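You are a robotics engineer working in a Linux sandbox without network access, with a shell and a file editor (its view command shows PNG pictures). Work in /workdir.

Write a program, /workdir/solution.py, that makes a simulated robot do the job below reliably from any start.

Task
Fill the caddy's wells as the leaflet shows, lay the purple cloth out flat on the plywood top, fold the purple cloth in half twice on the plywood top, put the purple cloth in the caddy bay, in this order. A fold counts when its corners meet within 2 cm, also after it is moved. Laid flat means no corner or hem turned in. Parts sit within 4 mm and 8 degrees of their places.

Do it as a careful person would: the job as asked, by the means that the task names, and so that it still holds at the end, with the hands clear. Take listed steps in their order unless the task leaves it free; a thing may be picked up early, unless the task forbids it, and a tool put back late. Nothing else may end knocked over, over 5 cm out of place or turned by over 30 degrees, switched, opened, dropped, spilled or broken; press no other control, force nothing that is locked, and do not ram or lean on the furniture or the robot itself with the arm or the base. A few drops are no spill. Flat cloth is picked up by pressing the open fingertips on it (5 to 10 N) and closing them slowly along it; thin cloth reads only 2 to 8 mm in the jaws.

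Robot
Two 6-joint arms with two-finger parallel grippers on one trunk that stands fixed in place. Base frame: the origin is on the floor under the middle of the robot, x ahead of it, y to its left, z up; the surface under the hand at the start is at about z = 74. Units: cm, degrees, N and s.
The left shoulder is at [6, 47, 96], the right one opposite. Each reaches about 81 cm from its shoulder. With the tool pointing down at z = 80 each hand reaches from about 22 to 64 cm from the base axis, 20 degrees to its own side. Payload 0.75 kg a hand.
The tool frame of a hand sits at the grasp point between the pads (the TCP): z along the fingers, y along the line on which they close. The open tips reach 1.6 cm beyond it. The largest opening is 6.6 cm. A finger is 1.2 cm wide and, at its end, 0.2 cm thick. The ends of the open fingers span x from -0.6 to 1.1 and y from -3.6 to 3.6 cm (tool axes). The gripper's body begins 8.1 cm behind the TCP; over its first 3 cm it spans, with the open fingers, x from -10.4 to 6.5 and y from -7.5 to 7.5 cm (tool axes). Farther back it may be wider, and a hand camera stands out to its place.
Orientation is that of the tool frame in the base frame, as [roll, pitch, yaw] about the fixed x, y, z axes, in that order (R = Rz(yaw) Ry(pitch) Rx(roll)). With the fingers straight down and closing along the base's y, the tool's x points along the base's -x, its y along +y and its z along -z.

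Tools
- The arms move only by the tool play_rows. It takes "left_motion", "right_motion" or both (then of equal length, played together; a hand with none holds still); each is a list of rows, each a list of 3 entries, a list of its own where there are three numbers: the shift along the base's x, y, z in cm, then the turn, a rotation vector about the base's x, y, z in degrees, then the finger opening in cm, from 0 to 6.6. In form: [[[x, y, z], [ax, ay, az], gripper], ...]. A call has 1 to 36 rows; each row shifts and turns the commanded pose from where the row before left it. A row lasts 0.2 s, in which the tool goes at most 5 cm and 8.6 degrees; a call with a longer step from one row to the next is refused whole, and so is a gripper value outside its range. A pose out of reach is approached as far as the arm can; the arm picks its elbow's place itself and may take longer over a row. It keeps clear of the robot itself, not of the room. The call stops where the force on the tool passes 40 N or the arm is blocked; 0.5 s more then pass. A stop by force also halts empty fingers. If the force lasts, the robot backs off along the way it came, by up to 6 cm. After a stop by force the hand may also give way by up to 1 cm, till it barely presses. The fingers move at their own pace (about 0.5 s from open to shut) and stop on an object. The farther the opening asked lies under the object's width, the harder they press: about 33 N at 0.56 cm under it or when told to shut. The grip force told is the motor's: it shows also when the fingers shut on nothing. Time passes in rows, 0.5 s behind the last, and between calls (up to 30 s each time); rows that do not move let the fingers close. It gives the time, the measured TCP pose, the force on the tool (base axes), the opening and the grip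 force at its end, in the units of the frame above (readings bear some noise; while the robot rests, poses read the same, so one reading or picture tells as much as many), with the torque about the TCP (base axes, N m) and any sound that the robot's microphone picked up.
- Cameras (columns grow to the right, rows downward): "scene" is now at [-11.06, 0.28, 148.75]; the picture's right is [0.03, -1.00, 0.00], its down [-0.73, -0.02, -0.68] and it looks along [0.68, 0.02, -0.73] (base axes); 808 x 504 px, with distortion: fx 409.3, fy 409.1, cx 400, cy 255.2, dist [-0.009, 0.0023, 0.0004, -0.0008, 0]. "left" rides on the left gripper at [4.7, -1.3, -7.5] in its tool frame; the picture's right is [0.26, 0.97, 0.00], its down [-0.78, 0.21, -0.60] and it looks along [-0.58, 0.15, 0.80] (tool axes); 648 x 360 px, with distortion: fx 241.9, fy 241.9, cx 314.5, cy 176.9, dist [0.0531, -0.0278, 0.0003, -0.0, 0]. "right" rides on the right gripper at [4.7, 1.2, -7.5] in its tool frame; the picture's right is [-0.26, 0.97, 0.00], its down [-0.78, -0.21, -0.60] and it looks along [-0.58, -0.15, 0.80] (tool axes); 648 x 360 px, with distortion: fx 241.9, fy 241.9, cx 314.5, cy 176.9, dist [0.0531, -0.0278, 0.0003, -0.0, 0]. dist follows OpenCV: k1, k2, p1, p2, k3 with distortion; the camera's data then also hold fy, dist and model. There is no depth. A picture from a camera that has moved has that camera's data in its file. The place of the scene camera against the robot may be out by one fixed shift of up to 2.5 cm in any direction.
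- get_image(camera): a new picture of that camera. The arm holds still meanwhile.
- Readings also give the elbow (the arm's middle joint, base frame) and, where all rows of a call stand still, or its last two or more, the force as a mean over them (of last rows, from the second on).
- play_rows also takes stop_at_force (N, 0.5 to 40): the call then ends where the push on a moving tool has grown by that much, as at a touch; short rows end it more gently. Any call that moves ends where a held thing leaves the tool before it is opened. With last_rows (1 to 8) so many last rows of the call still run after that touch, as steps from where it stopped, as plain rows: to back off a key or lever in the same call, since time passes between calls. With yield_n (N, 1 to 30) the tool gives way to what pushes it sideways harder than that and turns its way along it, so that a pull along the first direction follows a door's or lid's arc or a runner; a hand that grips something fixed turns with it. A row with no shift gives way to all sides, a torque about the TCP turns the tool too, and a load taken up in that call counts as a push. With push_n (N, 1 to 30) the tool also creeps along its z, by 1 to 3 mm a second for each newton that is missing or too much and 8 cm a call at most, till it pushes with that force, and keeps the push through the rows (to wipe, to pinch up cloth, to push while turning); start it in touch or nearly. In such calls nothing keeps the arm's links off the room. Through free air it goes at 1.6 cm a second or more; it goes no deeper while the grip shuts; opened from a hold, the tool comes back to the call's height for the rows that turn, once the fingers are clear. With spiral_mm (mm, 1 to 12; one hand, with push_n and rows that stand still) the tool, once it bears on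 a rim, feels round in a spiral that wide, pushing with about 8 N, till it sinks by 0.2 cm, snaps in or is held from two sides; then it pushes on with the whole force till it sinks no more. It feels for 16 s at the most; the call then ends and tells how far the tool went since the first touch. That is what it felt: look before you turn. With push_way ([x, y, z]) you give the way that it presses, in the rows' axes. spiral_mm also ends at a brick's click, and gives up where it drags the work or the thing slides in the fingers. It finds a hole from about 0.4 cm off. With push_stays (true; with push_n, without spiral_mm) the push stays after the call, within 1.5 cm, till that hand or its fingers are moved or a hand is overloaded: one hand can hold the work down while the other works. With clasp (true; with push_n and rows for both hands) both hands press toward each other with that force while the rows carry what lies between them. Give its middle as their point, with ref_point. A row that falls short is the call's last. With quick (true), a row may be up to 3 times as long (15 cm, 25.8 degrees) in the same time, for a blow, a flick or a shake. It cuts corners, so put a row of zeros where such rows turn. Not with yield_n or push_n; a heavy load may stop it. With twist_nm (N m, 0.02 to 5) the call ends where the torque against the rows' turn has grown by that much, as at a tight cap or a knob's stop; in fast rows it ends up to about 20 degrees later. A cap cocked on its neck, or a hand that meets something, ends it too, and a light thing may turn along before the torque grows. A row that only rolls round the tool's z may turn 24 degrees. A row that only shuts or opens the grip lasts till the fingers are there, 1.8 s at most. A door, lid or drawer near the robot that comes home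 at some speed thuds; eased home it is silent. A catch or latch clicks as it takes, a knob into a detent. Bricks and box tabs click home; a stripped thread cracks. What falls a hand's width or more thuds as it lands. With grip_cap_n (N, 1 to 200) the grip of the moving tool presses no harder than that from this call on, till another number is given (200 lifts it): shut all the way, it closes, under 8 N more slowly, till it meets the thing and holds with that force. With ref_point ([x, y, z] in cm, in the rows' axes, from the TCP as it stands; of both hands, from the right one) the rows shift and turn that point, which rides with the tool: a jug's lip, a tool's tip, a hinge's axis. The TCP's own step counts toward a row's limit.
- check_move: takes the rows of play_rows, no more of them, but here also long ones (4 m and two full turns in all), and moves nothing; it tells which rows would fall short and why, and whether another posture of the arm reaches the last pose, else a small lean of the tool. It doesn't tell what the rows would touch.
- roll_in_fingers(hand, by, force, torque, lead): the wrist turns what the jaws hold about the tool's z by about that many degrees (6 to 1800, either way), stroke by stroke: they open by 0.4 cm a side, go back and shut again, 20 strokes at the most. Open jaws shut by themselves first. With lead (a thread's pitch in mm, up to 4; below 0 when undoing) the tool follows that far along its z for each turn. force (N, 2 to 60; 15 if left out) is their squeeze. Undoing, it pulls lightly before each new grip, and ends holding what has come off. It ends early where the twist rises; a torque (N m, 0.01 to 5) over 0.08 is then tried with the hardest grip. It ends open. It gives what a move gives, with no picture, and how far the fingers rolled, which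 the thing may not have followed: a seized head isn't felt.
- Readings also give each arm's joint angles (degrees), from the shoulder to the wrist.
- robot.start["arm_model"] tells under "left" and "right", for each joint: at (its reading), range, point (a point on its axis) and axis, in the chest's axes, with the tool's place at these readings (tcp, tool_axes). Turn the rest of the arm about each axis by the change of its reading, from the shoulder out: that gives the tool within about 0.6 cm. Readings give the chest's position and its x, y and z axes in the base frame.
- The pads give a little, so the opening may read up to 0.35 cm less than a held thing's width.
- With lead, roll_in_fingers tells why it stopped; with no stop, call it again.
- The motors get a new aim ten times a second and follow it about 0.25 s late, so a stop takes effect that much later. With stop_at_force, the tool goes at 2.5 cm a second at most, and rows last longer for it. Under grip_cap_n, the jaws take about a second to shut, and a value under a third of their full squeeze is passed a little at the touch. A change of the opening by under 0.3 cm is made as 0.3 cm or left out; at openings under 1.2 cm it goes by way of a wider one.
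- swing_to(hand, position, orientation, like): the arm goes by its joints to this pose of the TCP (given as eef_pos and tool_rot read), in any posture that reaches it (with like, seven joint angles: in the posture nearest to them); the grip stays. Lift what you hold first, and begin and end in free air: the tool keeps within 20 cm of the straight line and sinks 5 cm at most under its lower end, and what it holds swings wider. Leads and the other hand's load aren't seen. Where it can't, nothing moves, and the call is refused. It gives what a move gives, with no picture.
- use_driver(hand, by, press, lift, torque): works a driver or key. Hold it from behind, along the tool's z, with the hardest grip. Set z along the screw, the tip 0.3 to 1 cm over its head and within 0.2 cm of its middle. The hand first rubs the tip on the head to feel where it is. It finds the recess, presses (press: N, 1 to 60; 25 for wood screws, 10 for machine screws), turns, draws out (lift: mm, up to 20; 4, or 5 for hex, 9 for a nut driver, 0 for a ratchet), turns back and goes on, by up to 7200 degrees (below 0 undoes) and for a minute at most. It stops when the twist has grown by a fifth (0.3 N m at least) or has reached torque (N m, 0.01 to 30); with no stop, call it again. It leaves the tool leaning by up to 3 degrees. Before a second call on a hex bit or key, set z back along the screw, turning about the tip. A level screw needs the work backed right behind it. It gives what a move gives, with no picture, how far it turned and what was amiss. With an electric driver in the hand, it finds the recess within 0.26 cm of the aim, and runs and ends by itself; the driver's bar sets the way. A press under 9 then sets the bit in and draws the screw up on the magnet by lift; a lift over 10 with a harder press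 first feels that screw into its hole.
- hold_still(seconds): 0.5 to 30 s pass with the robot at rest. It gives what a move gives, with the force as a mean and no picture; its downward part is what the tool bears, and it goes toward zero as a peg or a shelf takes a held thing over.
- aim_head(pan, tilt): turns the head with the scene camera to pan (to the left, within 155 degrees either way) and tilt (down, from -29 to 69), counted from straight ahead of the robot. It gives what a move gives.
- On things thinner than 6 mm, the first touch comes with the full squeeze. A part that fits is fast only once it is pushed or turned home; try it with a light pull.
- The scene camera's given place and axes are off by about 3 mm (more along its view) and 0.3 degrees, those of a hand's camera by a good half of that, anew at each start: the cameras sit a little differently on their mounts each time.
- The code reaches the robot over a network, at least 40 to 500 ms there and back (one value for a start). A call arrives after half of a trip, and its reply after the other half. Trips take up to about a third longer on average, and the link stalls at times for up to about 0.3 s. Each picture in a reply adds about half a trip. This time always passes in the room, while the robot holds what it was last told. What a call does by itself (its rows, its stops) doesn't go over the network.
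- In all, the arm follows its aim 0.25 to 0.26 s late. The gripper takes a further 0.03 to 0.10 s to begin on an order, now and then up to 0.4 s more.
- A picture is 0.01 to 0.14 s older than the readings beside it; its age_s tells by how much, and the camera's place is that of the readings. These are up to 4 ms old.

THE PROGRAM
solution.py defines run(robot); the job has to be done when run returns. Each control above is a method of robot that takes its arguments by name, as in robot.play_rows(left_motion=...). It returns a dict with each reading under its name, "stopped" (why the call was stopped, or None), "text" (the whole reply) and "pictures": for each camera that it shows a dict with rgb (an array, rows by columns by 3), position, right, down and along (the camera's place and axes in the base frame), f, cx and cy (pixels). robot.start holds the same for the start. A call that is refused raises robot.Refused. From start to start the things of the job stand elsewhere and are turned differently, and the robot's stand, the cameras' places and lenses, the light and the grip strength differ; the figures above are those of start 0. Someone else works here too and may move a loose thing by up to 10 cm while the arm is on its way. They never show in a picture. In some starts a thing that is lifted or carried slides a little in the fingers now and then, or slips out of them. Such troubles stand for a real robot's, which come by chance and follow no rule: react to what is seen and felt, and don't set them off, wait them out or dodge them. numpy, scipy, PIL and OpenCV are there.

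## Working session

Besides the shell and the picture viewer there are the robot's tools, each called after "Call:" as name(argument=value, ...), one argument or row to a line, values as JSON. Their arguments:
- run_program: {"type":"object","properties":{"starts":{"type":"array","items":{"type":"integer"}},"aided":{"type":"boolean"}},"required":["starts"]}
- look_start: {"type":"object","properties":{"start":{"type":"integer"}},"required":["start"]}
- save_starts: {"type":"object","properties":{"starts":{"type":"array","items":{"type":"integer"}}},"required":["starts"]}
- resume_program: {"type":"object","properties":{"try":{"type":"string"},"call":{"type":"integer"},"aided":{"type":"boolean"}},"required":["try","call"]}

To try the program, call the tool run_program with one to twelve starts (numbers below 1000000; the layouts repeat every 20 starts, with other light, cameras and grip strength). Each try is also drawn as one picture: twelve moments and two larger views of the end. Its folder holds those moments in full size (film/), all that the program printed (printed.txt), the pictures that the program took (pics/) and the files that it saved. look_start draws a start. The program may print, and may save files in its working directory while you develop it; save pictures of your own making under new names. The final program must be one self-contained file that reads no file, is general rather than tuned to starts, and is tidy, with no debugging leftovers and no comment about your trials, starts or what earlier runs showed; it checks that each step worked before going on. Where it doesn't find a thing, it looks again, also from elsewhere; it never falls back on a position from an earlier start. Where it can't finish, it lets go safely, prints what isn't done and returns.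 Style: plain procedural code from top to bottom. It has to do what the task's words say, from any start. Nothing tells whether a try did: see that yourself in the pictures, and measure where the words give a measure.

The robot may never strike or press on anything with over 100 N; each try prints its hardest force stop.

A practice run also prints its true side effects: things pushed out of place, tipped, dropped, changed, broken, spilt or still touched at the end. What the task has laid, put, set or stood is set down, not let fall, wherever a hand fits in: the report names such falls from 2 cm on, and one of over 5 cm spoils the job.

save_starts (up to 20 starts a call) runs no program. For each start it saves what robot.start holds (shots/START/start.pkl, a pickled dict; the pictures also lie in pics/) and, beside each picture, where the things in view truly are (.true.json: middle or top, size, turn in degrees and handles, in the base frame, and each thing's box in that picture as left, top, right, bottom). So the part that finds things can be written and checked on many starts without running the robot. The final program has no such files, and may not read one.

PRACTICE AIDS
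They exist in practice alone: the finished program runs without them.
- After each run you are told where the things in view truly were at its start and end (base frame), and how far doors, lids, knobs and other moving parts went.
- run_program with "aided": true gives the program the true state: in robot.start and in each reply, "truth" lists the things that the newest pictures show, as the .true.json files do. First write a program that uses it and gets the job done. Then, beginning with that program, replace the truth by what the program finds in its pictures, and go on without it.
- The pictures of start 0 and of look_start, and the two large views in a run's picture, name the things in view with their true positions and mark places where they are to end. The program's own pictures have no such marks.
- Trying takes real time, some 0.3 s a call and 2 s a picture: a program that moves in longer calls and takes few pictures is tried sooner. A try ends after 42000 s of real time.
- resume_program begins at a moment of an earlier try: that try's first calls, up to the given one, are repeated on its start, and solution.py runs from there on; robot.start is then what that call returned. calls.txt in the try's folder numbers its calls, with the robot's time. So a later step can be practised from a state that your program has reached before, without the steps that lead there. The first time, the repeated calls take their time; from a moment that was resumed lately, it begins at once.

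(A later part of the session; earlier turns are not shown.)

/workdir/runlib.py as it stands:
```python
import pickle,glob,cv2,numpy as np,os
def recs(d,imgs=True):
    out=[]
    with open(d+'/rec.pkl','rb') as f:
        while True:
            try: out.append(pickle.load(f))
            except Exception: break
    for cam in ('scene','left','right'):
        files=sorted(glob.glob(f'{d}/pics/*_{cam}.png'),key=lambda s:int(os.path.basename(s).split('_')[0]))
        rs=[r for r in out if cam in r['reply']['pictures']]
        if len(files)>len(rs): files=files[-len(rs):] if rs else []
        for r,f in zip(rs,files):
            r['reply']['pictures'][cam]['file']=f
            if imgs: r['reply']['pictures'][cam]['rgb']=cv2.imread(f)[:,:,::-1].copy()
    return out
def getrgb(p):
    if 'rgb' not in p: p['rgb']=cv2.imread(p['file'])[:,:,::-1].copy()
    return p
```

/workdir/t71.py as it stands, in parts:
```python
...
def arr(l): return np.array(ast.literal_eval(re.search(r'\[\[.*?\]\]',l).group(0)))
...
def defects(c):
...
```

```bash
cd /workdir && grep -E "GAPS|FLAPS" runs/041_start115/log.txt | cut -c1-260 | tail -42; echo; grep -E "GAPS|FLAPS" runs/041_start101/log.txt | cut -c1-260 | tail -34
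```

```text
[320 651 757] FLAPS over left tip [47.8, 58.0, 74.7] hold 4.0 A[20.4, -4.3, 0.0] B[1.4, -25.8, 0.0] C[-20.9, -7.7, 0.0] D[-3.0, 1.1, -9.6] top 75.1
[342 702 815] GAPS flat [28.7, 28.8, 29.3, 28.2, 41.5, 39.8] [[54.3, 28.2, 74.1], [52.0, -0.4, 74.1], [23.8, 0.1, 74.1], [25.0, 28.9, 74.1]] top 75.2
[350 729 862] FLAPS gathered 1 left tip [39.8, 27.9, 74.5] hold 0.24 A[12.9, 1.2, 0.0] D[-13.1, 0.9, 0.0] top 75.8
[350 729 862] FLAPS gathered 1 right tip [38.4, 1.3, 74.4] hold 0.22 B[11.9, -1.6, 0.0] C[-13.1, -1.8, 0.0] top 75.8
[351 731 867] FLAPS tent 1 left tip [39.9, 28.0, 74.9] hold 0.24 A[12.9, 1.0, 0.0] D[-13.2, 0.8, 0.0] top 76.4
[351 731 867] FLAPS tent 1 right tip [38.7, 1.4, 75.3] hold 0.22 B[11.7, -1.6, 0.0] C[-13.2, -1.9, 0.0] top 76.4
[352 734 879] FLAPS hang 1 left tip [51.2, 29.0, 89.2] hold 0.24 A[-0.7, 1.1, 1.2] D[-0.9, -1.4, 2.0] top 90.2
[352 734 879] FLAPS hang 1 right tip [50.8, 1.6, 87.7] hold 0.22 B[-0.9, -0.2, 1.6] C[-1.1, -0.4, 0.3] top 90.2
[353 738 895] FLAPS laid 1 left tip [28.7, 29.2, 75.2] hold 0.24 A[13.1, 0.9, 0.3] D[11.6, -0.7, 0.5] top 76.1
[353 738 895] FLAPS laid 1 right tip [29.2, 1.5, 74.5] hold 0.22 B[12.7, -0.7, 0.2] C[13.0, -1.1, 0.1] top 76.1
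[358 751 913] GAPS fold1 [29.0, 28.0, 2.2, 0.5, 29.4, 27.6] [[41.8, 30.0, 74.3], [42.1, 1.0, 74.3], [42.4, 0.6, 74.2], [40.3, 28.5, 74.7]] top 75.3
[367 774 988] GAPS shoved [29.1, 28.0, 2.1, 0.4, 29.4, 27.7] [[42.6, 61.2, 74.3], [41.2, 32.1, 74.3], [41.5, 31.8, 74.2], [41.1, 59.8, 74.7]] top 75.3
[373 783 997] FLAPS open left tip [36.5, 60.3, 74.9] hold 6.09 A[6.1, 1.1, 0.2] B[5.4, -28.0, 0.2] C[5.8, -28.3, 0.1] D[4.6, -0.3, 0.6] top 75.3
[376 786 1008] FLAPS shut left tip [36.5, 61.1, 74.6] hold 0.22 A[6.3, 0.4, 0.2] B[5.5, -28.8, 0.2] C[5.8, -29.1, 0.1] D[4.7, -1.0, 0.5] top 75.3
[379 791 1036] FLAPS arc 2 left tip [36.2, 47.0, 85.6] hold 0.22 A[6.2, -1.1, 11.1] B[5.4, -14.7, 0.2] C[5.7, -15.0, 0.1] D[4.6, -1.0, 10.0] top 86.4
[383 796 1067] FLAPS laid 2 left tip [35.8, 32.9, 75.6] hold 0.22 A[6.2, -1.1, 0.5] B[5.6, -0.8, 0.2] C[5.7, -1.0, 0.0] D[4.8, 0.4, 0.6] top 76.4
[387 804 1083] GAPS fold2 [0.7, 1.8, 2.1, 0.2, 0.8, 1.6] [[42.0, 31.7, 74.7], [41.5, 31.9, 74.3], [41.5, 31.8, 74.1], [40.6, 33.2, 74.7]] top 76.4
[394 821 1187] GAPS turned [0.8, 1.9, 2.3, 0.2, 0.8, 1.7] [[41.6, 52.3, 74.7], [41.4, 51.7, 74.2], [41.6, 51.7, 74.1], [40.1, 50.6, 74.6]] top 76.3
[401 838 1276] GAPS turned [0.7, 2.0, 2.3, 0.2, 0.9, 1.9] [[26.2, 55.8, 74.7], [26.7, 55.7, 74.2], [26.8, 55.9, 74.1], [27.9, 54.3, 74.6]] top 76.3
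[408 853 1348] GAPS shoved [0.7, 2.0, 2.3, 0.2, 0.8, 1.9] [[27.5, 61.7, 74.7], [27.9, 61.5, 74.2], [28.0, 61.7, 74.1], [29.0, 60.0, 74.6]] top 76.3
[415 869 1414] GAPS shoved [0.8, 2.1, 2.2, 0.3, 0.9, 1.9] [[27.4, 62.5, 74.4], [27.8, 62.2, 73.8], [27.9, 62.4, 73.6], [28.8, 60.8, 74.6]] top 76.2
[421 878 1422] FLAPS open left tip [33.6, 60.5, 75.1] hold 5.96 A[-6.2, 2.0, 0.3] B[-5.8, 1.8, -0.3] C[-5.7, 2.0, -0.5] D[-4.8, 0.4, 0.5] top 76.2
[424 880 1443] FLAPS shut left tip [33.7, 61.1, 74.8] hold 0.41 A[-6.1, 1.6, 0.7] B[-5.7, 1.4, 0.0] C[-5.6, 1.7, -0.2] D[-4.7, -0.1, 0.5] top 76.2
[429 891 1521] FLAPS hung 3 left tip [28.8, -21.9, 92.3] hold 0.41 A[-5.4, 3.1, 18.4] B[-3.4, 3.6, 16.9] C[-3.4, 4.2, 17.0] D[-4.2, 1.2, 17.3] top 93.9
[432 894 1543] FLAPS landed 3 left tip [29.1, -17.0, 85.2] hold 0.41 A[-5.5, 2.7, 11.9] B[-3.2, 4.0, 10.7] C[-3.2, 4.4, 10.9] D[-4.2, 1.4, 10.4] top 87.1
[435 898 1566] FLAPS laid 3 left tip [29.1, -10.0, 76.2] hold 0.41 A[-5.3, 2.9, 1.8] B[-4.5, 3.0, 1.2] C[-4.5, 3.3, 1.2] D[-4.3, 0.7, 1.3] top 77.8
[439 907 1585] GAPS bay [0.7, 3.1, 2.8, 0.5, 1.1, 2.9] [[23.3, -7.0, 75.0], [23.7, -6.8, 74.5], [24.1, -6.5, 74.5], [24.5, -9.5, 75.0]] top 76.7
[441 915 1590] GAPS end [0.7, 3.1, 2.8, 0.5, 1.1, 2.9] [[23.3, -7.0, 75.0], [23.7, -6.8, 74.5], [24.1, -6.5, 74.5], [24.5, -9.5, 75.0]] top 76.7

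[308 671 862] FLAPS over left tip [49.9, 64.4, 74.3] hold 3.94 A[-9.9, 2.0, -14.1] B[18.0, 3.1, -5.6] C[9.2, -19.9, 0.0] D[-14.2, -13.1, 0.0] top 77.6
[330 721 936] GAPS flat [28.6, 29.5, 29.3, 29.4, 41.9, 40.7] [[32.3, 34.9, 74.1], [60.9, 34.1, 74.1], [61.3, 4.7, 74.1], [31.8, 5.6, 74.1]] top 75.2
[338 749 1028] FLAPS gathered 1 left tip [46.9, 33.3, 74.2] hold 0.2 A[-13.0, 1.5, 0.0] B[12.8, 1.0, 0.0] top 75.9
[338 749 1028] FLAPS gathered 1 right tip [47.1, 7.6, 74.8] hold 0.66 C[12.9, -2.8, 0.0] D[-12.9, -2.6, 0.0] top 75.9
[341 754 1069] FLAPS tent 1 left tip [46.9, 33.6, 75.7] hold 0.16 A[-13.1, 1.0, 0.0] B[12.8, 0.6, 0.0] top 76.9
[341 754 1069] FLAPS tent 1 right tip [46.8, 7.2, 75.7] hold 0.2 C[13.2, -2.5, 0.0] D[-12.6, -2.3, 0.1] top 76.9
[342 757 1098] FLAPS hang 1 left tip [54.6, 34.7, 88.8] hold 0.16 A[0.4, 1.2, 1.1] B[1.3, 0.2, 1.3] top 90.0
[342 757 1098] FLAPS hang 1 right tip [54.3, 8.0, 88.7] hold 0.2 C[-1.3, -1.9, 0.9] D[-2.5, -1.4, 1.0] top 90.0
[343 761 1131] FLAPS laid 1 left tip [32.1, 34.6, 74.9] hold 0.16 A[13.0, 1.4, 0.1] B[13.2, 0.7, 0.1] top 76.1
[343 761 1131] FLAPS laid 1 right tip [31.9, 8.0, 75.1] hold 0.2 C[13.5, -2.2, 0.2] D[13.4, -1.8, 0.0] top 76.1
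[348 774 1159] GAPS fold1 [0.7, 0.4, 29.8, 29.4, 30.1, 29.1] [[45.1, 36.0, 74.2], [45.3, 35.3, 74.3], [45.5, 5.9, 74.3], [45.5, 6.2, 74.1]] top 75.4
[357 798 1221] GAPS shoved [0.6, 0.4, 29.7, 29.4, 30.0, 29.1] [[47.5, 67.3, 74.2], [47.7, 66.7, 74.3], [47.2, 37.3, 74.3], [47.1, 37.6, 74.1]] top 75.3
[363 807 1228] FLAPS open left tip [41.5, 65.7, 74.8] hold 6.04 A[5.9, 1.7, 0.1] B[6.1, 1.1, 0.2] C[5.9, -28.3, 0.2] D[5.8, -28.0, 0.0] top 75.3
[366 810 1242] FLAPS shut left tip [41.4, 66.1, 74.6] hold 0.23 A[6.0, 0.9, 0.1] B[6.3, 0.2, 0.2] C[6.0, -28.8, 0.2] D[5.9, -28.5, 0.0] top 75.3
[369 816 1271] FLAPS arc 2 left tip [41.3, 52.5, 85.2] hold 0.23 A[6.0, -0.9, 11.9] B[3.8, -3.2, 8.6] C[6.0, -15.2, 0.2] D[5.9, -14.9, 0.0] top 86.3
[373 821 1302] FLAPS laid 2 left tip [41.1, 38.6, 75.6] hold 0.23 A[5.8, -1.3, 1.7] B[4.8, 1.0, 0.3] C[6.0, -1.2, 0.1] D[5.9, -0.9, 0.0] top 76.5
[377 829 1322] GAPS fold2 [2.2, 0.3, 0.4, 2.7, 0.6, 2.4] [[47.2, 37.9, 74.4], [45.9, 39.7, 74.4], [47.2, 37.3, 74.2], [47.1, 37.6, 74.1]] top 76.0
[384 848 1413] GAPS turned [2.0, 0.3, 0.9, 2.7, 1.1, 2.5] [[46.2, 57.5, 74.4], [45.1, 55.8, 74.4], [47.3, 57.4, 74.2], [47.0, 57.4, 74.1]] top 75.8
[391 864 1493] GAPS turned [2.0, 0.5, 0.9, 2.8, 1.2, 2.4] [[33.0, 60.9, 74.4], [34.7, 59.8, 74.4], [33.1, 62.1, 74.3], [33.2, 61.7, 74.1]] top 75.7
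[398 881 1557] GAPS shoved [2.1, 0.4, 1.0, 2.7, 1.1, 2.5] [[33.1, 66.9, 74.2], [34.6, 65.5, 74.4], [33.4, 67.9, 73.8], [33.4, 67.6, 73.6]] top 75.7
[405 897 1600] GAPS shoved [2.0, 0.4, 0.9, 2.6, 1.0, 2.4] [[33.7, 67.7, 74.1], [35.1, 66.3, 74.5], [34.0, 68.4, 73.5], [34.0, 68.0, 73.3]] top 75.6
[411 905 1607] FLAPS open left tip [39.1, 65.6, 74.7] hold 6.01 A[-5.4, 2.0, 0.0] B[-4.0, 0.6, 0.4] C[-5.1, 2.7, -0.6] D[-5.1, 2.3, -0.8] top 75.6
[414 909 1622] FLAPS shut left tip [39.2, 66.8, 74.6] hold 0.39 A[-5.5, 1.4, 0.6] B[-4.0, -0.0, 0.4] C[-5.0, 2.2, 0.1] D[-4.8, 1.9, -0.2] top 75.8
[419 920 1674] FLAPS hung 3 left tip [42.6, -15.8, 92.0] hold 0.35 A[-5.5, 2.2, 18.0] B[-3.9, 1.3, 16.3] C[-4.1, 3.4, 15.9] D[-3.1, 3.3, 15.2] top 93.6
[422 924 1693] FLAPS landed 3 left tip [43.1, -10.8, 85.1] hold 0.35 A[-5.2, 2.4, 11.3] B[-3.4, 2.1, 9.8] C[-3.7, 4.0, 10.3] D[-3.6, 3.9, 9.8] top 86.7
[425 928 1716] FLAPS laid 3 left tip [42.8, -3.8, 75.7] hold 0.39 A[-5.2, 1.8, 1.8] B[-4.2, 1.0, 1.2] C[-4.9, 3.0, 1.7] D[-4.6, 2.8, 0.9] top 77.4
[429 938 1743] GAPS bay [1.6, 0.3, 1.3, 2.1, 1.5, 1.9] [[37.0, -1.8, 75.3], [38.3, -2.6, 74.9], [37.6, -0.6, 74.6], [37.6, -0.9, 74.5]] top 76.2
[431 945 1747] GAPS end [1.6, 0.3, 1.3, 2.1, 1.5, 1.9] [[37.0, -1.8, 75.3], [38.3, -2.6, 74.9], [37.6, -0.6, 74.6], [37.6, -0.9, 74.5]] top 76.2
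```

```bash
cd /workdir && cat t85.py pm.py && ls runs/041_start115/pics | tail -60 | tr '\n' ' ' && for s in 115 101 113 116 107 103 109 119; do echo $s $(grep -E "FLAPS open" runs/041_start$s/log.txt | cut -d' ' -f1); done
```

```text
# t85.py run:rec,rec... : pictures of these records
import sys,cv2,numpy as np
from runlib import *
ims=[]
for a in sys.argv[1:]:
    d,ks=a.split(':'); R=recs('runs/'+d,False)
    for k in map(int,ks.split(',')):
        for c,p in R[k]['reply']['pictures'].items():
            im=cv2.imread(p['file'])
            im=im[:230,130:520] if c!='scene' else im[200:430,60:450]
            im=cv2.resize(im,None,fx=1.25,fy=1.25,interpolation=cv2.INTER_CUBIC); im=np.clip(im*(200/np.percentile(im.mean(2),90)),0,255).astype(np.uint8)
            cv2.putText(im,'%s %d'%(d[-3:],k),(3,14),0,.5,(0,255,255),1); ims.append(im)
ims+=[np.zeros_like(ims[0])]*(-len(ims)%4)
cv2.imwrite('tmp/a.png',np.vstack([np.hstack(ims[i:i+4]) for i in range(0,len(ims),4)]))
# pm.py cols scale RUN crop|- glob... : montage of a run's pictures, brightened
import sys,glob,cv2,numpy as np
cols,sc,run,crop=int(sys.argv[1]),float(sys.argv[2]),sys.argv[3],sys.argv[4]
out=[]
for g in sys.argv[5:]:
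    for f in sorted(glob.glob('runs/%s/pics/%s.png'%(run,g))):
        im=cv2.imread(f)
        if crop!='-': x0,y0,x1,y1=map(int,crop.split(','));im=im[y0:y1,x0:x1]
        im=cv2.resize(im,None,fx=sc,fy=sc,interpolation=cv2.INTER_CUBIC);im=np.clip(im*(175/max(np.percentile(im.mean(2),90),1)),0,255).astype(np.uint8)
        cv2.putText(im,f.split('/')[-1][:-4],(3,12),0,.45,(0,255,255),1);out.append(im)
h=max(i.shape[0] for i in out);w=max(i.shape[1] for i in out)
out=[np.pad(i,((0,h-i.shape[0]),(0,w-i.shape[1]),(0,0))) for i in out]+[np.zeros((h,w,3),np.uint8)]*(-len(out)%cols)
cv2.imwrite('tmp/a.png',np.vstack([np.hstack(out[r:r+cols]) for r in range(0,len(out),cols)]))
380_right.json 380_right.png 382_left.json 382_left.png 395_scene.json 395_scene.png 397_left.json 397_left.png 404_left.json 404_left.png 409_left.json 409_left.png 410_scene.json 410_scene.png 412_left.json 412_left.png 413_scene.json 413_scene.png 414_scene.json 414_scene.png 416_scene.json 416_scene.png 419_left.json 419_left.png 420_scene.json 420_scene.png 424_left.json 424_left.png 431_left.json 431_left.png 438_left.json 438_left.png 446_left.json 446_left.png 453_left.json 453_left.png 458_left.json 458_left.png 459_scene.json 459_scene.png 461_left.json 461_left.png 462_scene.json 462_scene.png 463_scene.json 463_scene.png 466_left.json 466_left.png 467_scene.json 467_scene.png 469_left.json 469_left.png 470_scene.json 470_scene.png 472_left.json 472_left.png 473_scene.json 473_scene.png 477_left.json 477_left.png 115 [373 [421
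101 [363 [411
113 [321 [362
116 [428 [477
107 [428 [469
103 [618 [666
109 [272 [320
119 [481 [529
```

```bash
cd /workdir && cat runlib.py && cat > t86.py <<'E'
# t86.py scale cols cam run:rec,... : whole pictures (last picture of that camera at or before the record)
import sys,cv2,numpy as np
from runlib import *
ims=[];sc=float(sys.argv[1]);cols=int(sys.argv[2]);cam=sys.argv[3]
for a in sys.argv[4:]:
    d,ks=a.split(':'); R=recs('runs/'+d,False)
    for k in map(int,ks.split(',')):
        while cam not in R[k]['reply']['pictures']: k-=1
        im=cv2.imread(R[k]['reply']['pictures'][cam]['file'])
        im=cv2.resize(im,None,fx=sc,fy=sc,interpolation=cv2.INTER_CUBIC); im=np.clip(im*(190/np.percentile(im.mean(2),90)),0,255).astype(np.uint8)
        cv2.putText(im,'%s %d'%(d[-3:],k),(3,14),0,.5,(0,255,255),1); ims.append(im)
ims+=[np.zeros_like(ims[0])]*(-len(ims)%cols)
cv2.imwrite('tmp/a.png',np.vstack([np.hstack(ims[i:i+cols]) for i in range(0,len(ims),cols)]))
E
python3 t86.py 1 2 left 041_start115:373,421 041_start101:363,411 041_start113:321,362
```

```text
import pickle,glob,cv2,numpy as np,os
def recs(d,imgs=True):
    out=[]
    with open(d+'/rec.pkl','rb') as f:
        while True:
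            try: out.append(pickle.load(f))
            except Exception: break
    for cam in ('scene','left','right'):
        files=sorted(glob.glob(f'{d}/pics/*_{cam}.png'),key=lambda s:int(os.path.basename(s).split('_')[0]))
        rs=[r for r in out if cam in r['reply']['pictures']]
        if len(files)>len(rs): files=files[-len(rs):] if rs else []
        for r,f in zip(rs,files):
            r['reply']['pictures'][cam]['file']=f
            if imgs: r['reply']['pictures'][cam]['rgb']=cv2.imread(f)[:,:,::-1].copy()
    return out
def getrgb(p):
    if 'rgb' not in p: p['rgb']=cv2.imread(p['file'])[:,:,::-1].copy()
    return p
```

View /workdir/tmp/a.png

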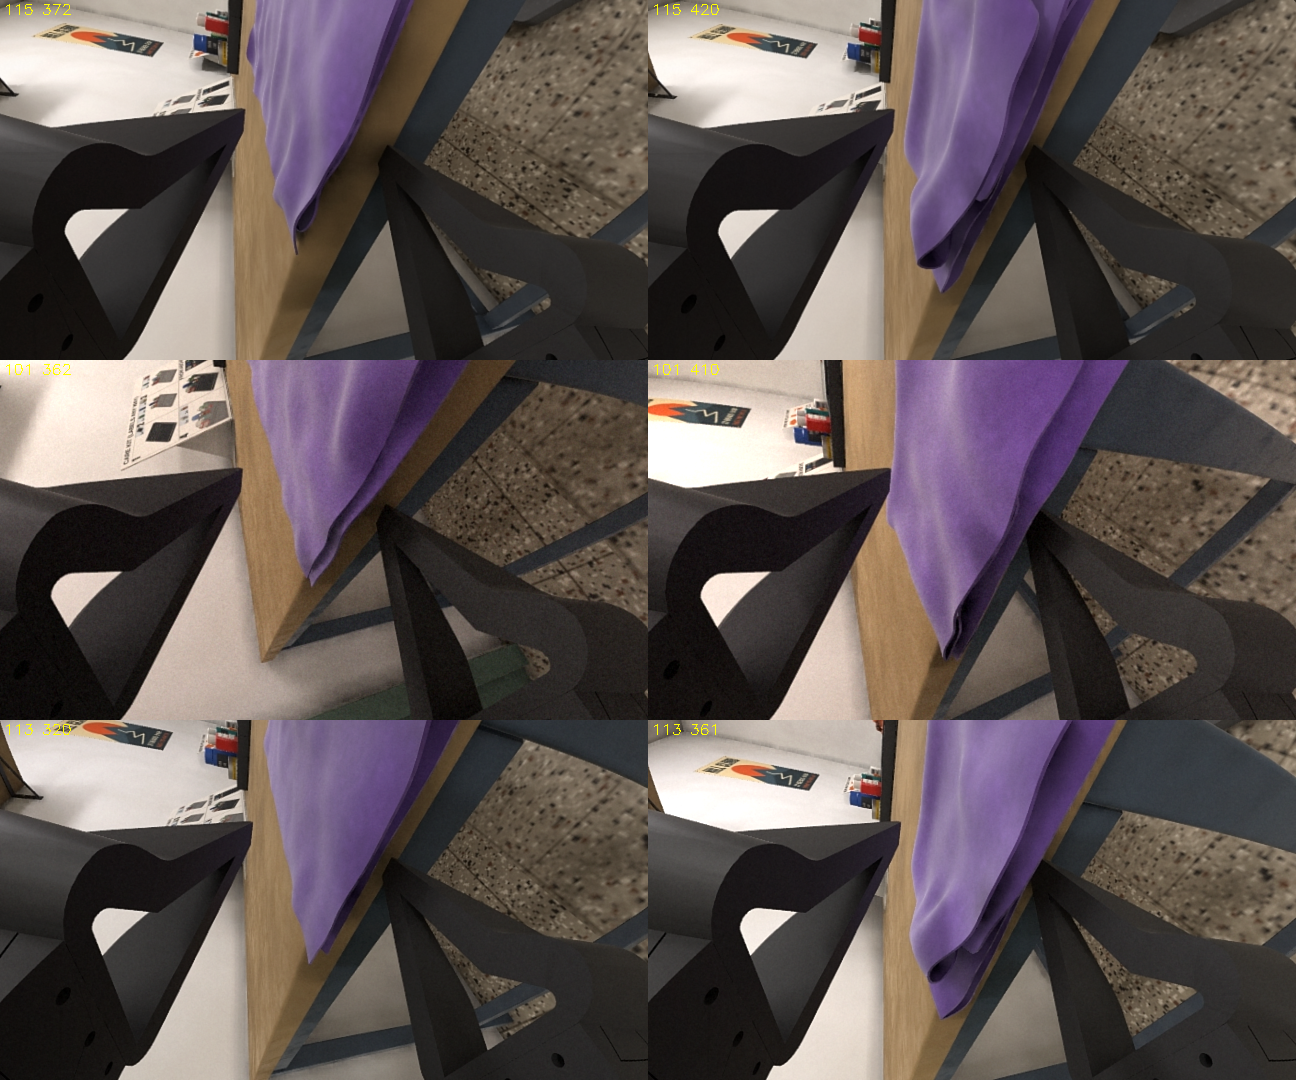

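```bash
cd /workdir && for s in 101 115 107 109; do echo == $s; grep -E " corner |  true " runs/041_start$s/log.txt | tail -8 | cut -c1-150; done
```

```text
== 101
[318 692 890] corner [39.6, 61.82] -59.19 short 0.4 view 30.0 True
[318 692 890]    true A off 0.56 high 0.0 [-0.05, -0.56]
[320 696 892] corner [67.48, 54.83] -146.15 short 0.43 view 90.0 True
[320 696 892]    true B off 0.44 high 0.0 [-0.23, -0.38]
[322 701 895] corner [33.35, 33.0] 29.53 short 0.21 view -15.0 True
[322 701 895]    true D off 0.38 high 0.0 [-0.3, -0.25]
[324 705 898] corner [61.7, 25.64] 122.93 short 0.28 view -90.0 True
[324 705 898]    true C off 0.14 high 0.0 [-0.14, 0.01]
== 115
[330 672 785] corner [46.2, 53.99] -82.94 short 0.46 view 45.0 True
[330 672 785]    true D off 0.81 high 0.0 [-0.56, -0.58]
[332 676 788] corner [69.05, 34.79] -175.32 short 0.14 view 90.0 True
[332 676 788]    true A off 0.46 high 0.0 [-0.4, 0.21]
[334 682 792] corner [27.4, 31.37] 5.81 short 0.35 view 60.0 True
[334 682 792]    true C off 0.27 high 0.0 [0.04, -0.26]
[336 685 794] corner [51.22, 12.71] 98.85 short 0.88 view -75.0 True
[336 685 794]    true B off 1.63 high 0.0 [-1.58, 0.39]
== 107
[370 836 1125] corner [51.17, 67.33] -108.23 short 0.35 view 90.0 True
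[370 836 1125]    true D off 0.73 high 0.0 [-0.69, 0.24]
[372 841 1129] corner [24.35, 53.71] -16.32 short 0.51 view -90.0 True
[372 841 1129]    true A off 0.81 high 0.0 [0.73, 0.36]
[374 846 1133] corner [38.84, 28.14] 73.03 short 0.5 view -90.0 True
[374 846 1133]    true B off 0.37 high 0.3 [-0.16, 0.33]
[382 866 1169] corner [50.47, 17.4] 143.7 short 0.07 view 90.0 True
[382 866 1169]    true C off 0.42 high 0.4 [0.01, -0.42]
== 109
[214 433 402] corner [53.02, 69.15] -105.27 short 0.43 view 90.0 True
[214 433 402]    true A off 0.46 high 0.0 [0.42, -0.21]
[216 436 404] corner [27.48, 55.61] -19.46 short 0.31 view -60.0 True
[216 436 404]    true B off 0.46 high 0.0 [0.16, 0.43]
[218 443 408] corner [66.11, 42.73] 162.53 short 0.08 view -90.0 True
[218 443 408]    true D off 0.38 high 0.0 [0.03, -0.38]
[220 447 410] corner [40.21, 29.46] 72.19 short 0.24 view 15.0 True
[220 447 410]    true C off 0.09 high 0.1 [0.03, 0.08]
```

```bash
cd /workdir && python3 t86.py 1 2 left 041_start101:320 041_start115:330,336 041_start107:370 041_start109:216,214
```

```text
(no output)
```

View /workdir/tmp/a.png

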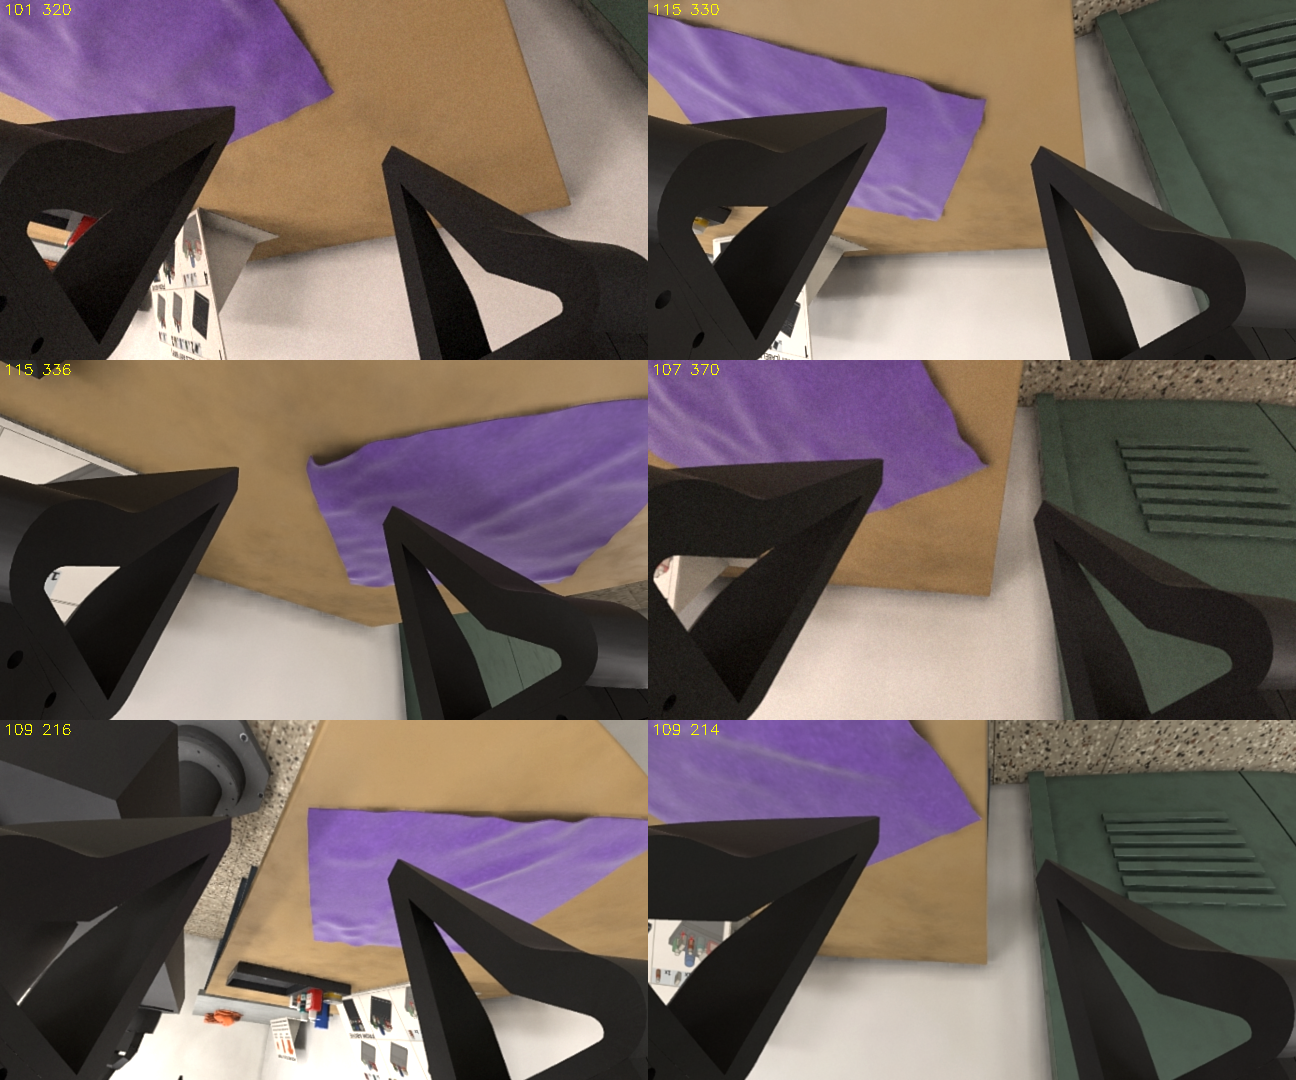

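```bash
cd /workdir && cat > t87.py <<'E'
# per corner: pinch history, defect at flat, place in fold 1, curl while hanging, laid offset
import re,ast,glob,sys,numpy as np
from t71 import arr,defects
rows=[]
for d in sorted(sum([glob.glob('runs/%s_start*'%r) for r in sys.argv[1:]],[])):
    try: L=open(d+'/log.txt').read().split('\n')
    except: continue
    c=None;P={k:[] for k in 'ABCD'};info={}
    for l in L:
        if ' SEE ' in l and '[[' in l: c=arr(l)
        elif ' gathered ' in l and c is not None and l.count('(')==1 and 'FLAPS' not in l and not info:
            g=ast.literal_eval(l[l.index('[('):])[0];dd=np.linalg.norm(c[:,:2]-g[0][:2],axis=1);k=dd.argmin()
            if g[1]>.05:P['ABCD'[k]].append('%.1f/%.2f'%(dd[k],g[1]))
        elif 'GAPS flat' in l:
            c=arr(l);e=defects(c);m=c.mean(0)
            info={k:dict(e=e[i],z=c[i,2]-74.1,pos=('far ' if c[i,0]>m[0] else 'near')+('L' if c[i,1]>m[1] else 'R')) for i,k in enumerate('ABCD')}
        elif info and 'FLAPS' in l and any(t in l for t in ('tent 1','hang 1','laid 1')):
            tag=l.split()[4];tip=ast.literal_eval(re.search(r'tip (\[.*?\])',l).group(1))
            for k,v in re.findall(r'([ABCD])(\[.*?\])',l):
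                v=np.array(ast.literal_eval(v));v[2]-=tip[2]-74.1;info[k][tag]=v
        elif 'GAPS fold1' in l and info:
            g=sorted(ast.literal_eval(re.search(r'fold1 (\[.*?\])',l).group(1)))
            c=arr(l)
            for i,k in enumerate('ABCD'):
                I=info[k]
                if 'hang' in I and 'tent' in I and 'laid' in I:
                    s=1 if I['pos'][-1]=='L' else -1
                    gap=np.sort(np.linalg.norm(c-c[i],axis=1))[1]
                    rows.append((len(P[k]),d[5:].replace('_start',':'),k,I['pos'],'e %.1f z %.1f'%(I['e'],I['z']),'hang short %4.1f in %4.1f'%(np.linalg.norm(I['tent'])-np.linalg.norm(I['hang']),s*(I['tent'][1]-I['hang'][1])),
                      'laid short %4.1f in %4.1f'%(np.linalg.norm(I['tent'])-np.linalg.norm(I['laid']),s*(I['tent'][1]-I['laid'][1])),'gap %.1f'%gap,' '.join(P[k])))
            break
for r in sorted(rows,key=lambda r:(min(r[0],2),r[2] in 'BD')): print(*r)
E
python3 t87.py 036 037 041 031 | cut -c1-140
```

```text
0 031:49 A far L e 0.1 z 0.0 hang short -0.6 in  0.4 laid short  0.2 in -0.2 gap 2.5 
0 031:49 C nearR e 0.2 z 0.4 hang short -0.8 in -0.0 laid short  0.3 in -0.2 gap 2.0 
0 031:51 A nearL e 0.1 z 0.0 hang short -0.5 in  0.5 laid short  0.4 in -0.2 gap 0.4 
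0 031:51 C far R e 0.1 z 0.0 hang short -0.7 in  0.2 laid short -0.2 in  0.3 gap 0.9 
0 031:53 A far R e 0.3 z 0.4 hang short -0.1 in  0.6 laid short -0.7 in  0.3 gap 0.6 
0 031:53 C nearL e 0.0 z 0.0 hang short -0.1 in  0.3 laid short  1.0 in  0.0 gap 1.1 
0 031:58 A far L e 0.2 z 0.0 hang short -0.3 in -0.4 laid short -0.3 in  0.1 gap 1.8 
0 031:58 C nearR e 0.2 z 0.0 hang short -0.3 in  1.0 laid short  0.6 in -0.1 gap 1.8 
0 031:59 A far L e 0.1 z 0.0 hang short -0.4 in  0.4 laid short -0.3 in  0.0 gap 2.5 
0 031:59 C nearR e 0.1 z 0.0 hang short -0.7 in -0.0 laid short  1.2 in -0.4 gap 2.2 
0 036:62 A nearL e 0.2 z 0.0 hang short -0.4 in  0.2 laid short  0.4 in  0.1 gap 1.7 
0 036:62 C far R e 0.0 z 0.2 hang short -0.0 in  0.6 laid short -0.0 in -0.0 gap 0.2 
0 036:64 A far L e 0.2 z 0.0 hang short -0.4 in  0.3 laid short -0.3 in  0.2 gap 0.7 
0 036:64 C nearR e 0.0 z 0.0 hang short -0.6 in  2.6 laid short  0.2 in  0.3 gap 0.6 
0 036:66 C far R e 0.2 z 0.0 hang short -0.5 in  0.4 laid short -0.4 in  0.2 gap 0.5 
0 036:72 A nearL e 0.4 z 0.0 hang short -0.9 in  0.5 laid short -0.5 in  0.9 gap 1.1 
0 036:72 C far R e 0.2 z 0.0 hang short -0.9 in  0.9 laid short  0.2 in -0.1 gap 3.7 
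0 037:82 A far L e 0.4 z 0.0 hang short -0.9 in  0.9 laid short -0.5 in  0.8 gap 4.0 
0 037:84 A far L e 0.3 z 0.0 hang short  0.1 in  0.7 laid short -0.2 in  0.2 gap 0.9 
0 037:85 A far R e 0.3 z 0.9 hang short -0.7 in  1.6 laid short -0.6 in  0.3 gap 0.8 
0 037:85 C nearL e 0.3 z 0.0 hang short -1.0 in  0.4 laid short -0.3 in  0.3 gap 0.6 
0 041:101 A nearL e 0.1 z 0.0 hang short -0.4 in -0.2 laid short  0.1 in -0.4 gap 0.7 
0 041:101 C far R e 0.1 z 0.0 hang short -0.4 in  0.6 laid short -0.2 in  0.3 gap 0.4 
0 041:109 A far L e 0.1 z 0.0 hang short -0.2 in -0.2 laid short -0.1 in  0.2 gap 0.9 
0 041:109 C nearR e 0.2 z 0.0 hang short -0.4 in  0.5 laid short  0.7 in -0.2 gap 0.7 
0 041:113 A far L e 0.1 z 0.2 hang short -0.8 in  0.6 laid short -0.3 in  0.2 gap 0.5 
0 041:113 C nearR e 0.4 z 0.0 hang short  0.2 in -0.4 laid short  0.2 in -0.3 gap 0.5 
0 041:115 A far L e 0.1 z 0.0 hang short -1.0 in -0.1 laid short -0.2 in  0.1 gap 2.2 
0 041:115 C nearR e 0.4 z 0.0 hang short  0.0 in  1.5 laid short  0.3 in  0.8 gap 0.5 
0 041:116 A far R e 0.2 z 0.0 hang short -0.4 in  1.1 laid short -0.3 in -0.2 gap 0.5 
0 041:116 C nearL e 0.4 z 0.0 hang short -0.3 in -0.4 laid short  0.6 in -0.1 gap 0.6 
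0 041:119 A nearL e 0.1 z 0.0 hang short -0.4 in  0.1 laid short  0.1 in -0.4 gap 0.4 
0 041:119 C far R e 0.0 z 0.0 hang short  0.3 in -0.0 laid short -0.1 in  0.2 gap 0.5 
0 031:45 B far L e 0.2 z 0.0 hang short -0.3 in  0.2 laid short -0.2 in -0.5 gap 1.5 
0 031:49 B nearL e 0.6 z 0.0 hang short -0.0 in  0.8 laid short -0.1 in  0.3 gap 2.5 
0 031:53 B far L e 0.1 z 0.1 hang short -0.9 in  0.3 laid short -0.3 in  0.3 gap 1.1 
0 037:87 B nearL e 0.1 z 0.4 hang short -0.8 in -0.1 laid short  0.2 in  0.1 gap 1.5 
0 041:109 B nearL e 1.0 z 0.0 hang short -0.4 in -0.2 laid short  0.4 in  0.2 gap 0.9 
0 041:119 B far L e 0.1 z 0.0 hang short -0.1 in  0.6 laid short -0.0 in  0.2 gap 0.4 
1 031:45 A far R e 0.2 z 0.2 hang short -0.6 in  0.8 laid short -0.1 in  0.8 gap 1.7 2.8/0.28
1 031:45 C nearL e 0.1 z 0.5 hang short -0.9 in  1.4 laid short -0.4 in  1.1 gap 1.5 2.7/0.24
1 031:56 C far R e 0.8 z 0.6 hang short -0.6 in  0.8 laid short -0.2 in  0.3 gap 1.0 2.0/1.10
1 036:61 A nearL e 0.5 z 0.6 hang short -0.3 in  0.2 laid short  0.5 in  0.2 gap 3.3 3.2/0.25
1 036:61 C far R e 0.4 z 0.6 hang short -1.0 in  0.7 laid short -0.4 in  0.5 gap 0.7 2.1/0.20
1 036:66 A nearL e 0.2 z 0.2 hang short -0.3 in  0.3 laid short  0.5 in -0.1 gap 0.6 2.9/0.26
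1 037:82 C nearR e 0.3 z 0.0 hang short  0.2 in  2.1 laid short  0.9 in  0.3 gap 3.8 4.0/0.23
1 037:83 A nearR e 0.1 z 0.0 hang short  0.7 in  0.6 laid short  0.9 in -0.5 gap 1.0 6.3/0.30
1 037:83 C far L e 0.4 z 0.0 hang short -0.9 in  0.9 laid short -0.3 in  0.2 gap 0.6 6.0/0.23
1 037:84 C nearR e 0.4 z 0.3 hang short -0.4 in  0.2 laid short  0.2 in  0.2 gap 0.7 3.6/0.19
1 037:87 A far L e 0.4 z 1.3 hang short -0.8 in -0.4 laid short -0.3 in -0.1 gap 1.5 5.9/0.36
1 037:87 C nearR e 0.5 z 0.0 hang short  0.3 in  0.1 laid short  0.4 in -0.3 gap 0.4 4.9/0.29
1 037:94 A far R e 0.2 z 0.0 hang short -0.5 in  0.5 laid short -0.4 in -0.1 gap 0.2 4.8/0.31
1 037:94 C nearL e 0.4 z 0.1 hang short -0.5 in -0.3 laid short -0.2 in -0.2 gap 3.2 4.2/0.24
1 041:103 A far L e 0.9 z 1.4 hang short -0.7 in  0.9 laid short -0.2 in  0.9 gap 1.1 0.8/0.26
1 041:103 C nearR e 0.1 z 0.0 hang short -1.2 in  2.8 laid short -0.7 in  0.4 gap 1.0 2.4/0.90
1 041:107 A nearL e 0.3 z 0.0 hang short -0.9 in  0.3 laid short -0.3 in -0.1 gap 0.7 5.9/0.84
1 031:49 D far R e 0.3 z 0.3 hang short -0.2 in  0.9 laid short -0.0 in  0.5 gap 2.0 2.5/0.18
1 031:51 B far L e 0.5 z 0.0 hang short -0.0 in  0.2 laid short -0.1 in -0.3 gap 0.4 0.5/0.70
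1 031:51 D nearR e 0.1 z 0.0 hang short -1.1 in  1.0 laid short -0.5 in  0.2 gap 0.9 2.8/0.27
1 031:53 D nearR e 0.2 z 0.0 hang short  0.3 in  0.9 laid short -0.0 in  0.5 gap 0.6 2.4/0.24
1 031:56 B nearR e 0.2 z 0.9 hang short -0.2 in -0.0 laid short  0.3 in -0.5 gap 1.0 2.5/0.27
1 031:58 B nearL e 0.8 z 0.8 hang short -0.1 in -0.1 laid short -0.7 in  0.4 gap 1.8 3.2/0.76
1 031:59 B nearL e 0.7 z 0.1 hang short  0.0 in  0.9 laid short -0.3 in  0.9 gap 2.5 3.4/0.39
1 036:61 B far L e 2.5 z 2.2 hang short -1.3 in -1.0 laid short -0.4 in -0.2 gap 3.3 3.1/0.55
1 036:62 B nearR e 0.1 z 0.0 hang short -0.2 in  1.3 laid short  0.1 in  0.2 gap 0.2 2.3/0.24
1 036:62 D far L e 0.5 z 1.2 hang short -0.4 in  0.9 laid short -0.3 in  0.6 gap 1.7 1.1/0.37
1 036:64 B nearL e 0.1 z 0.0 hang short -0.2 in  0.0 laid short  0.6 in  0.2 gap 0.7 3.0/0.26
1 036:64 D far R e 0.7 z 0.1 hang short -0.2 in  1.2 laid short -0.4 in  0.1 gap 0.6 2.8/0.26
1 036:66 D nearR e 0.6 z 0.0 hang short -0.2 in  0.3 laid short  0.1 in -0.0 gap 0.5 4.3/0.99
1 037:82 B nearL e 0.7 z 1.5 hang short  0.0 in -0.1 laid short  2.6 in  2.9 gap 4.0 4.3/0.20
1 037:82 D far R e 2.3 z 1.8 hang short  1.8 in  0.6 laid short  0.5 in -0.3 gap 3.8 2.6/0.35
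1 037:83 B nearL e 0.5 z 0.1 hang short -0.7 in  0.6 laid short  0.2 in  0.3 gap 0.6 4.4/0.85
1 037:84 B nearL e 0.3 z 0.0 hang short -0.9 in  1.0 laid short -0.9 in  0.3 gap 0.9 4.4/0.23
1 037:84 D far R e 0.7 z 0.1 hang short  0.1 in  0.6 laid short -0.3 in  0.4 gap 0.7 5.0/0.27
1 037:85 B nearR e 0.4 z 0.3 hang short  0.2 in  0.1 laid short -0.1 in -0.3 gap 0.8 6.4/0.18
1 037:87 D far R e 1.0 z 0.0 hang short -0.1 in  1.0 laid short -0.3 in -0.2 gap 0.4 4.9/0.77
1 037:94 B nearR e 0.6 z 0.0 hang short -0.7 in  1.7 laid short  0.0 in -0.5 gap 0.2 4.6/0.19
1 041:107 B nearR e 0.3 z 0.2 hang short  0.1 in  0.8 laid short  0.9 in -0.6 gap 2.3 2.7/0.24
1 041:109 D far R e 0.3 z 0.1 hang short -0.5 in  0.5 laid short -0.3 in -0.2 gap 0.7 2.6/0.18
1 041:113 B nearL e 0.2 z 0.0 hang short -0.7 in  0.6 laid short  0.1 in  0.3 gap 0.5 2.8/0.23
1 041:113 D far R e 0.1 z 0.3 hang short  0.1 in  0.7 laid short -0.2 in -0.1 gap 0.5 2.6/0.25
1 041:115 B far R e 1.7 z 0.0 hang short -0.2 in  1.4 laid short -0.9 in  0.9 gap 0.5 3.8/0.22
1 041:116 B nearR e 0.3 z 0.0 hang short -0.6 in  2.6 laid short -0.2 in  0.3 gap 0.5 2.4/0.24
1 041:116 D far L e 0.2 z 0.1 hang short -0.6 in  0.0 laid short -0.4 in  0.4 gap 0.6 4.7/0.27
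1 041:119 D nearR e 0.3 z 0.0 hang short  0.2 in  0.5 laid short -0.1 in  0.5 gap 0.5 1.6/0.75
2 031:56 A nearL e 0.6 z 0.7 hang short -0.0 in  0.6 laid short -0.0 in  0.9 gap 1.3 1.0/0.25 3.2/0.27
2 041:107 C far R e 0.3 z 0.4 hang short  0.1 in -0.1 laid short -0.2 in -0.0 gap 2.3 2.9/0.24 3.0/0.24
2 031:45 D nearR e 0.6 z 0.0 hang short  0.1 in -0.4 laid short  1.4 in -0.7 gap 1.7 2.9/0.86 5.7/0.38
2 031:56 D far L e 1.2 z 0.0 hang short -0.0 in -0.2 laid short -0.7 in -0.3 gap 1.3 4.4/0.32 2.9/0.36
2 031:58 D far R e 0.4 z 0.1 hang short -0.4 in  0.6 laid short -0.1 in  0.2 gap 1.8 2.8/0.23 2.8/0.23
2 031:59 D far R e 0.1 z 0.2 hang short -0.1 in  1.0 laid short -0.3 in  0.3 gap 2.2 1.5/0.31 2.7/0.27
2 036:61 D nearR e 0.1 z 0.0 hang short -0.3 in  0.8 laid short  0.5 in -0.1 gap 0.7 5.7/0.85 5.4/0.30
2 036:66 B far L e 0.1 z 0.0 hang short -0.2 in  1.2 laid short -0.1 in -0.1 gap 0.6 2.6/0.26 1.9/0.20
3 036:72 B far L e 1.6 z 0.0 hang short -0.0 in  0.0 laid short -0.4 in  0.7 gap 1.1 3.1/0.20 2.2/0.75 2.1/0.19
2 036:72 D nearR e 0.6 z 0.2 hang short  0.6 in  0.8 laid short  2.7 in  2.4 gap 3.7 2.7/0.31 6.0/0.88
2 037:83 D far R e 1.6 z 0.2 hang short  0.6 in  0.4 laid short  0.1 in -0.7 gap 1.0 5.1/0.44 2.6/0.29
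2 037:85 D far L e 0.9 z 0.0 hang short -0.2 in -0.4 laid short -0.2 in -0.2 gap 0.6 4.5/0.32 4.6/0.36
2 037:94 D far L e 2.8 z 2.8 hang short -1.1 in -0.1 laid short -0.7 in  0.1 gap 3.2 4.4/0.74 4.9/0.10
2 041:101 B far L e 1.1 z 0.0 hang short -0.6 in  0.4 laid short -0.3 in -0.1 gap 0.7 3.2/0.51 4.6/0.39
3 041:101 D nearR e 0.2 z 0.0 hang short -1.0 in  0.9 laid short -0.7 in  0.5 gap 0.4 5.1/0.78 6.6/0.39 3.4/0.23
3 041:103 B nearL e 0.6 z 0.0 hang short -0.2 in -0.5 laid short  0.9 in -0.6 gap 1.1 3.2/1.06 1.5/0.19 1.6/0.38
3 041:103 D far R e 0.6 z 0.1 hang short  0.7 in  1.2 laid short  0.3 in -0.7 gap 1.0 1.4/0.80 0.9/0.83 2.4/0.22
2 041:107 D far L e 1.0 z 0.0 hang short  0.1 in  0.0 laid short -0.1 in  0.1 gap 0.7 3.5/0.24 2.7/0.20
2 041:115 D nearL e 0.4 z 0.0 hang short  0.0 in  2.2 laid short  1.6 in  1.5 gap 2.2 1.7/0.39 2.5/0.27
```

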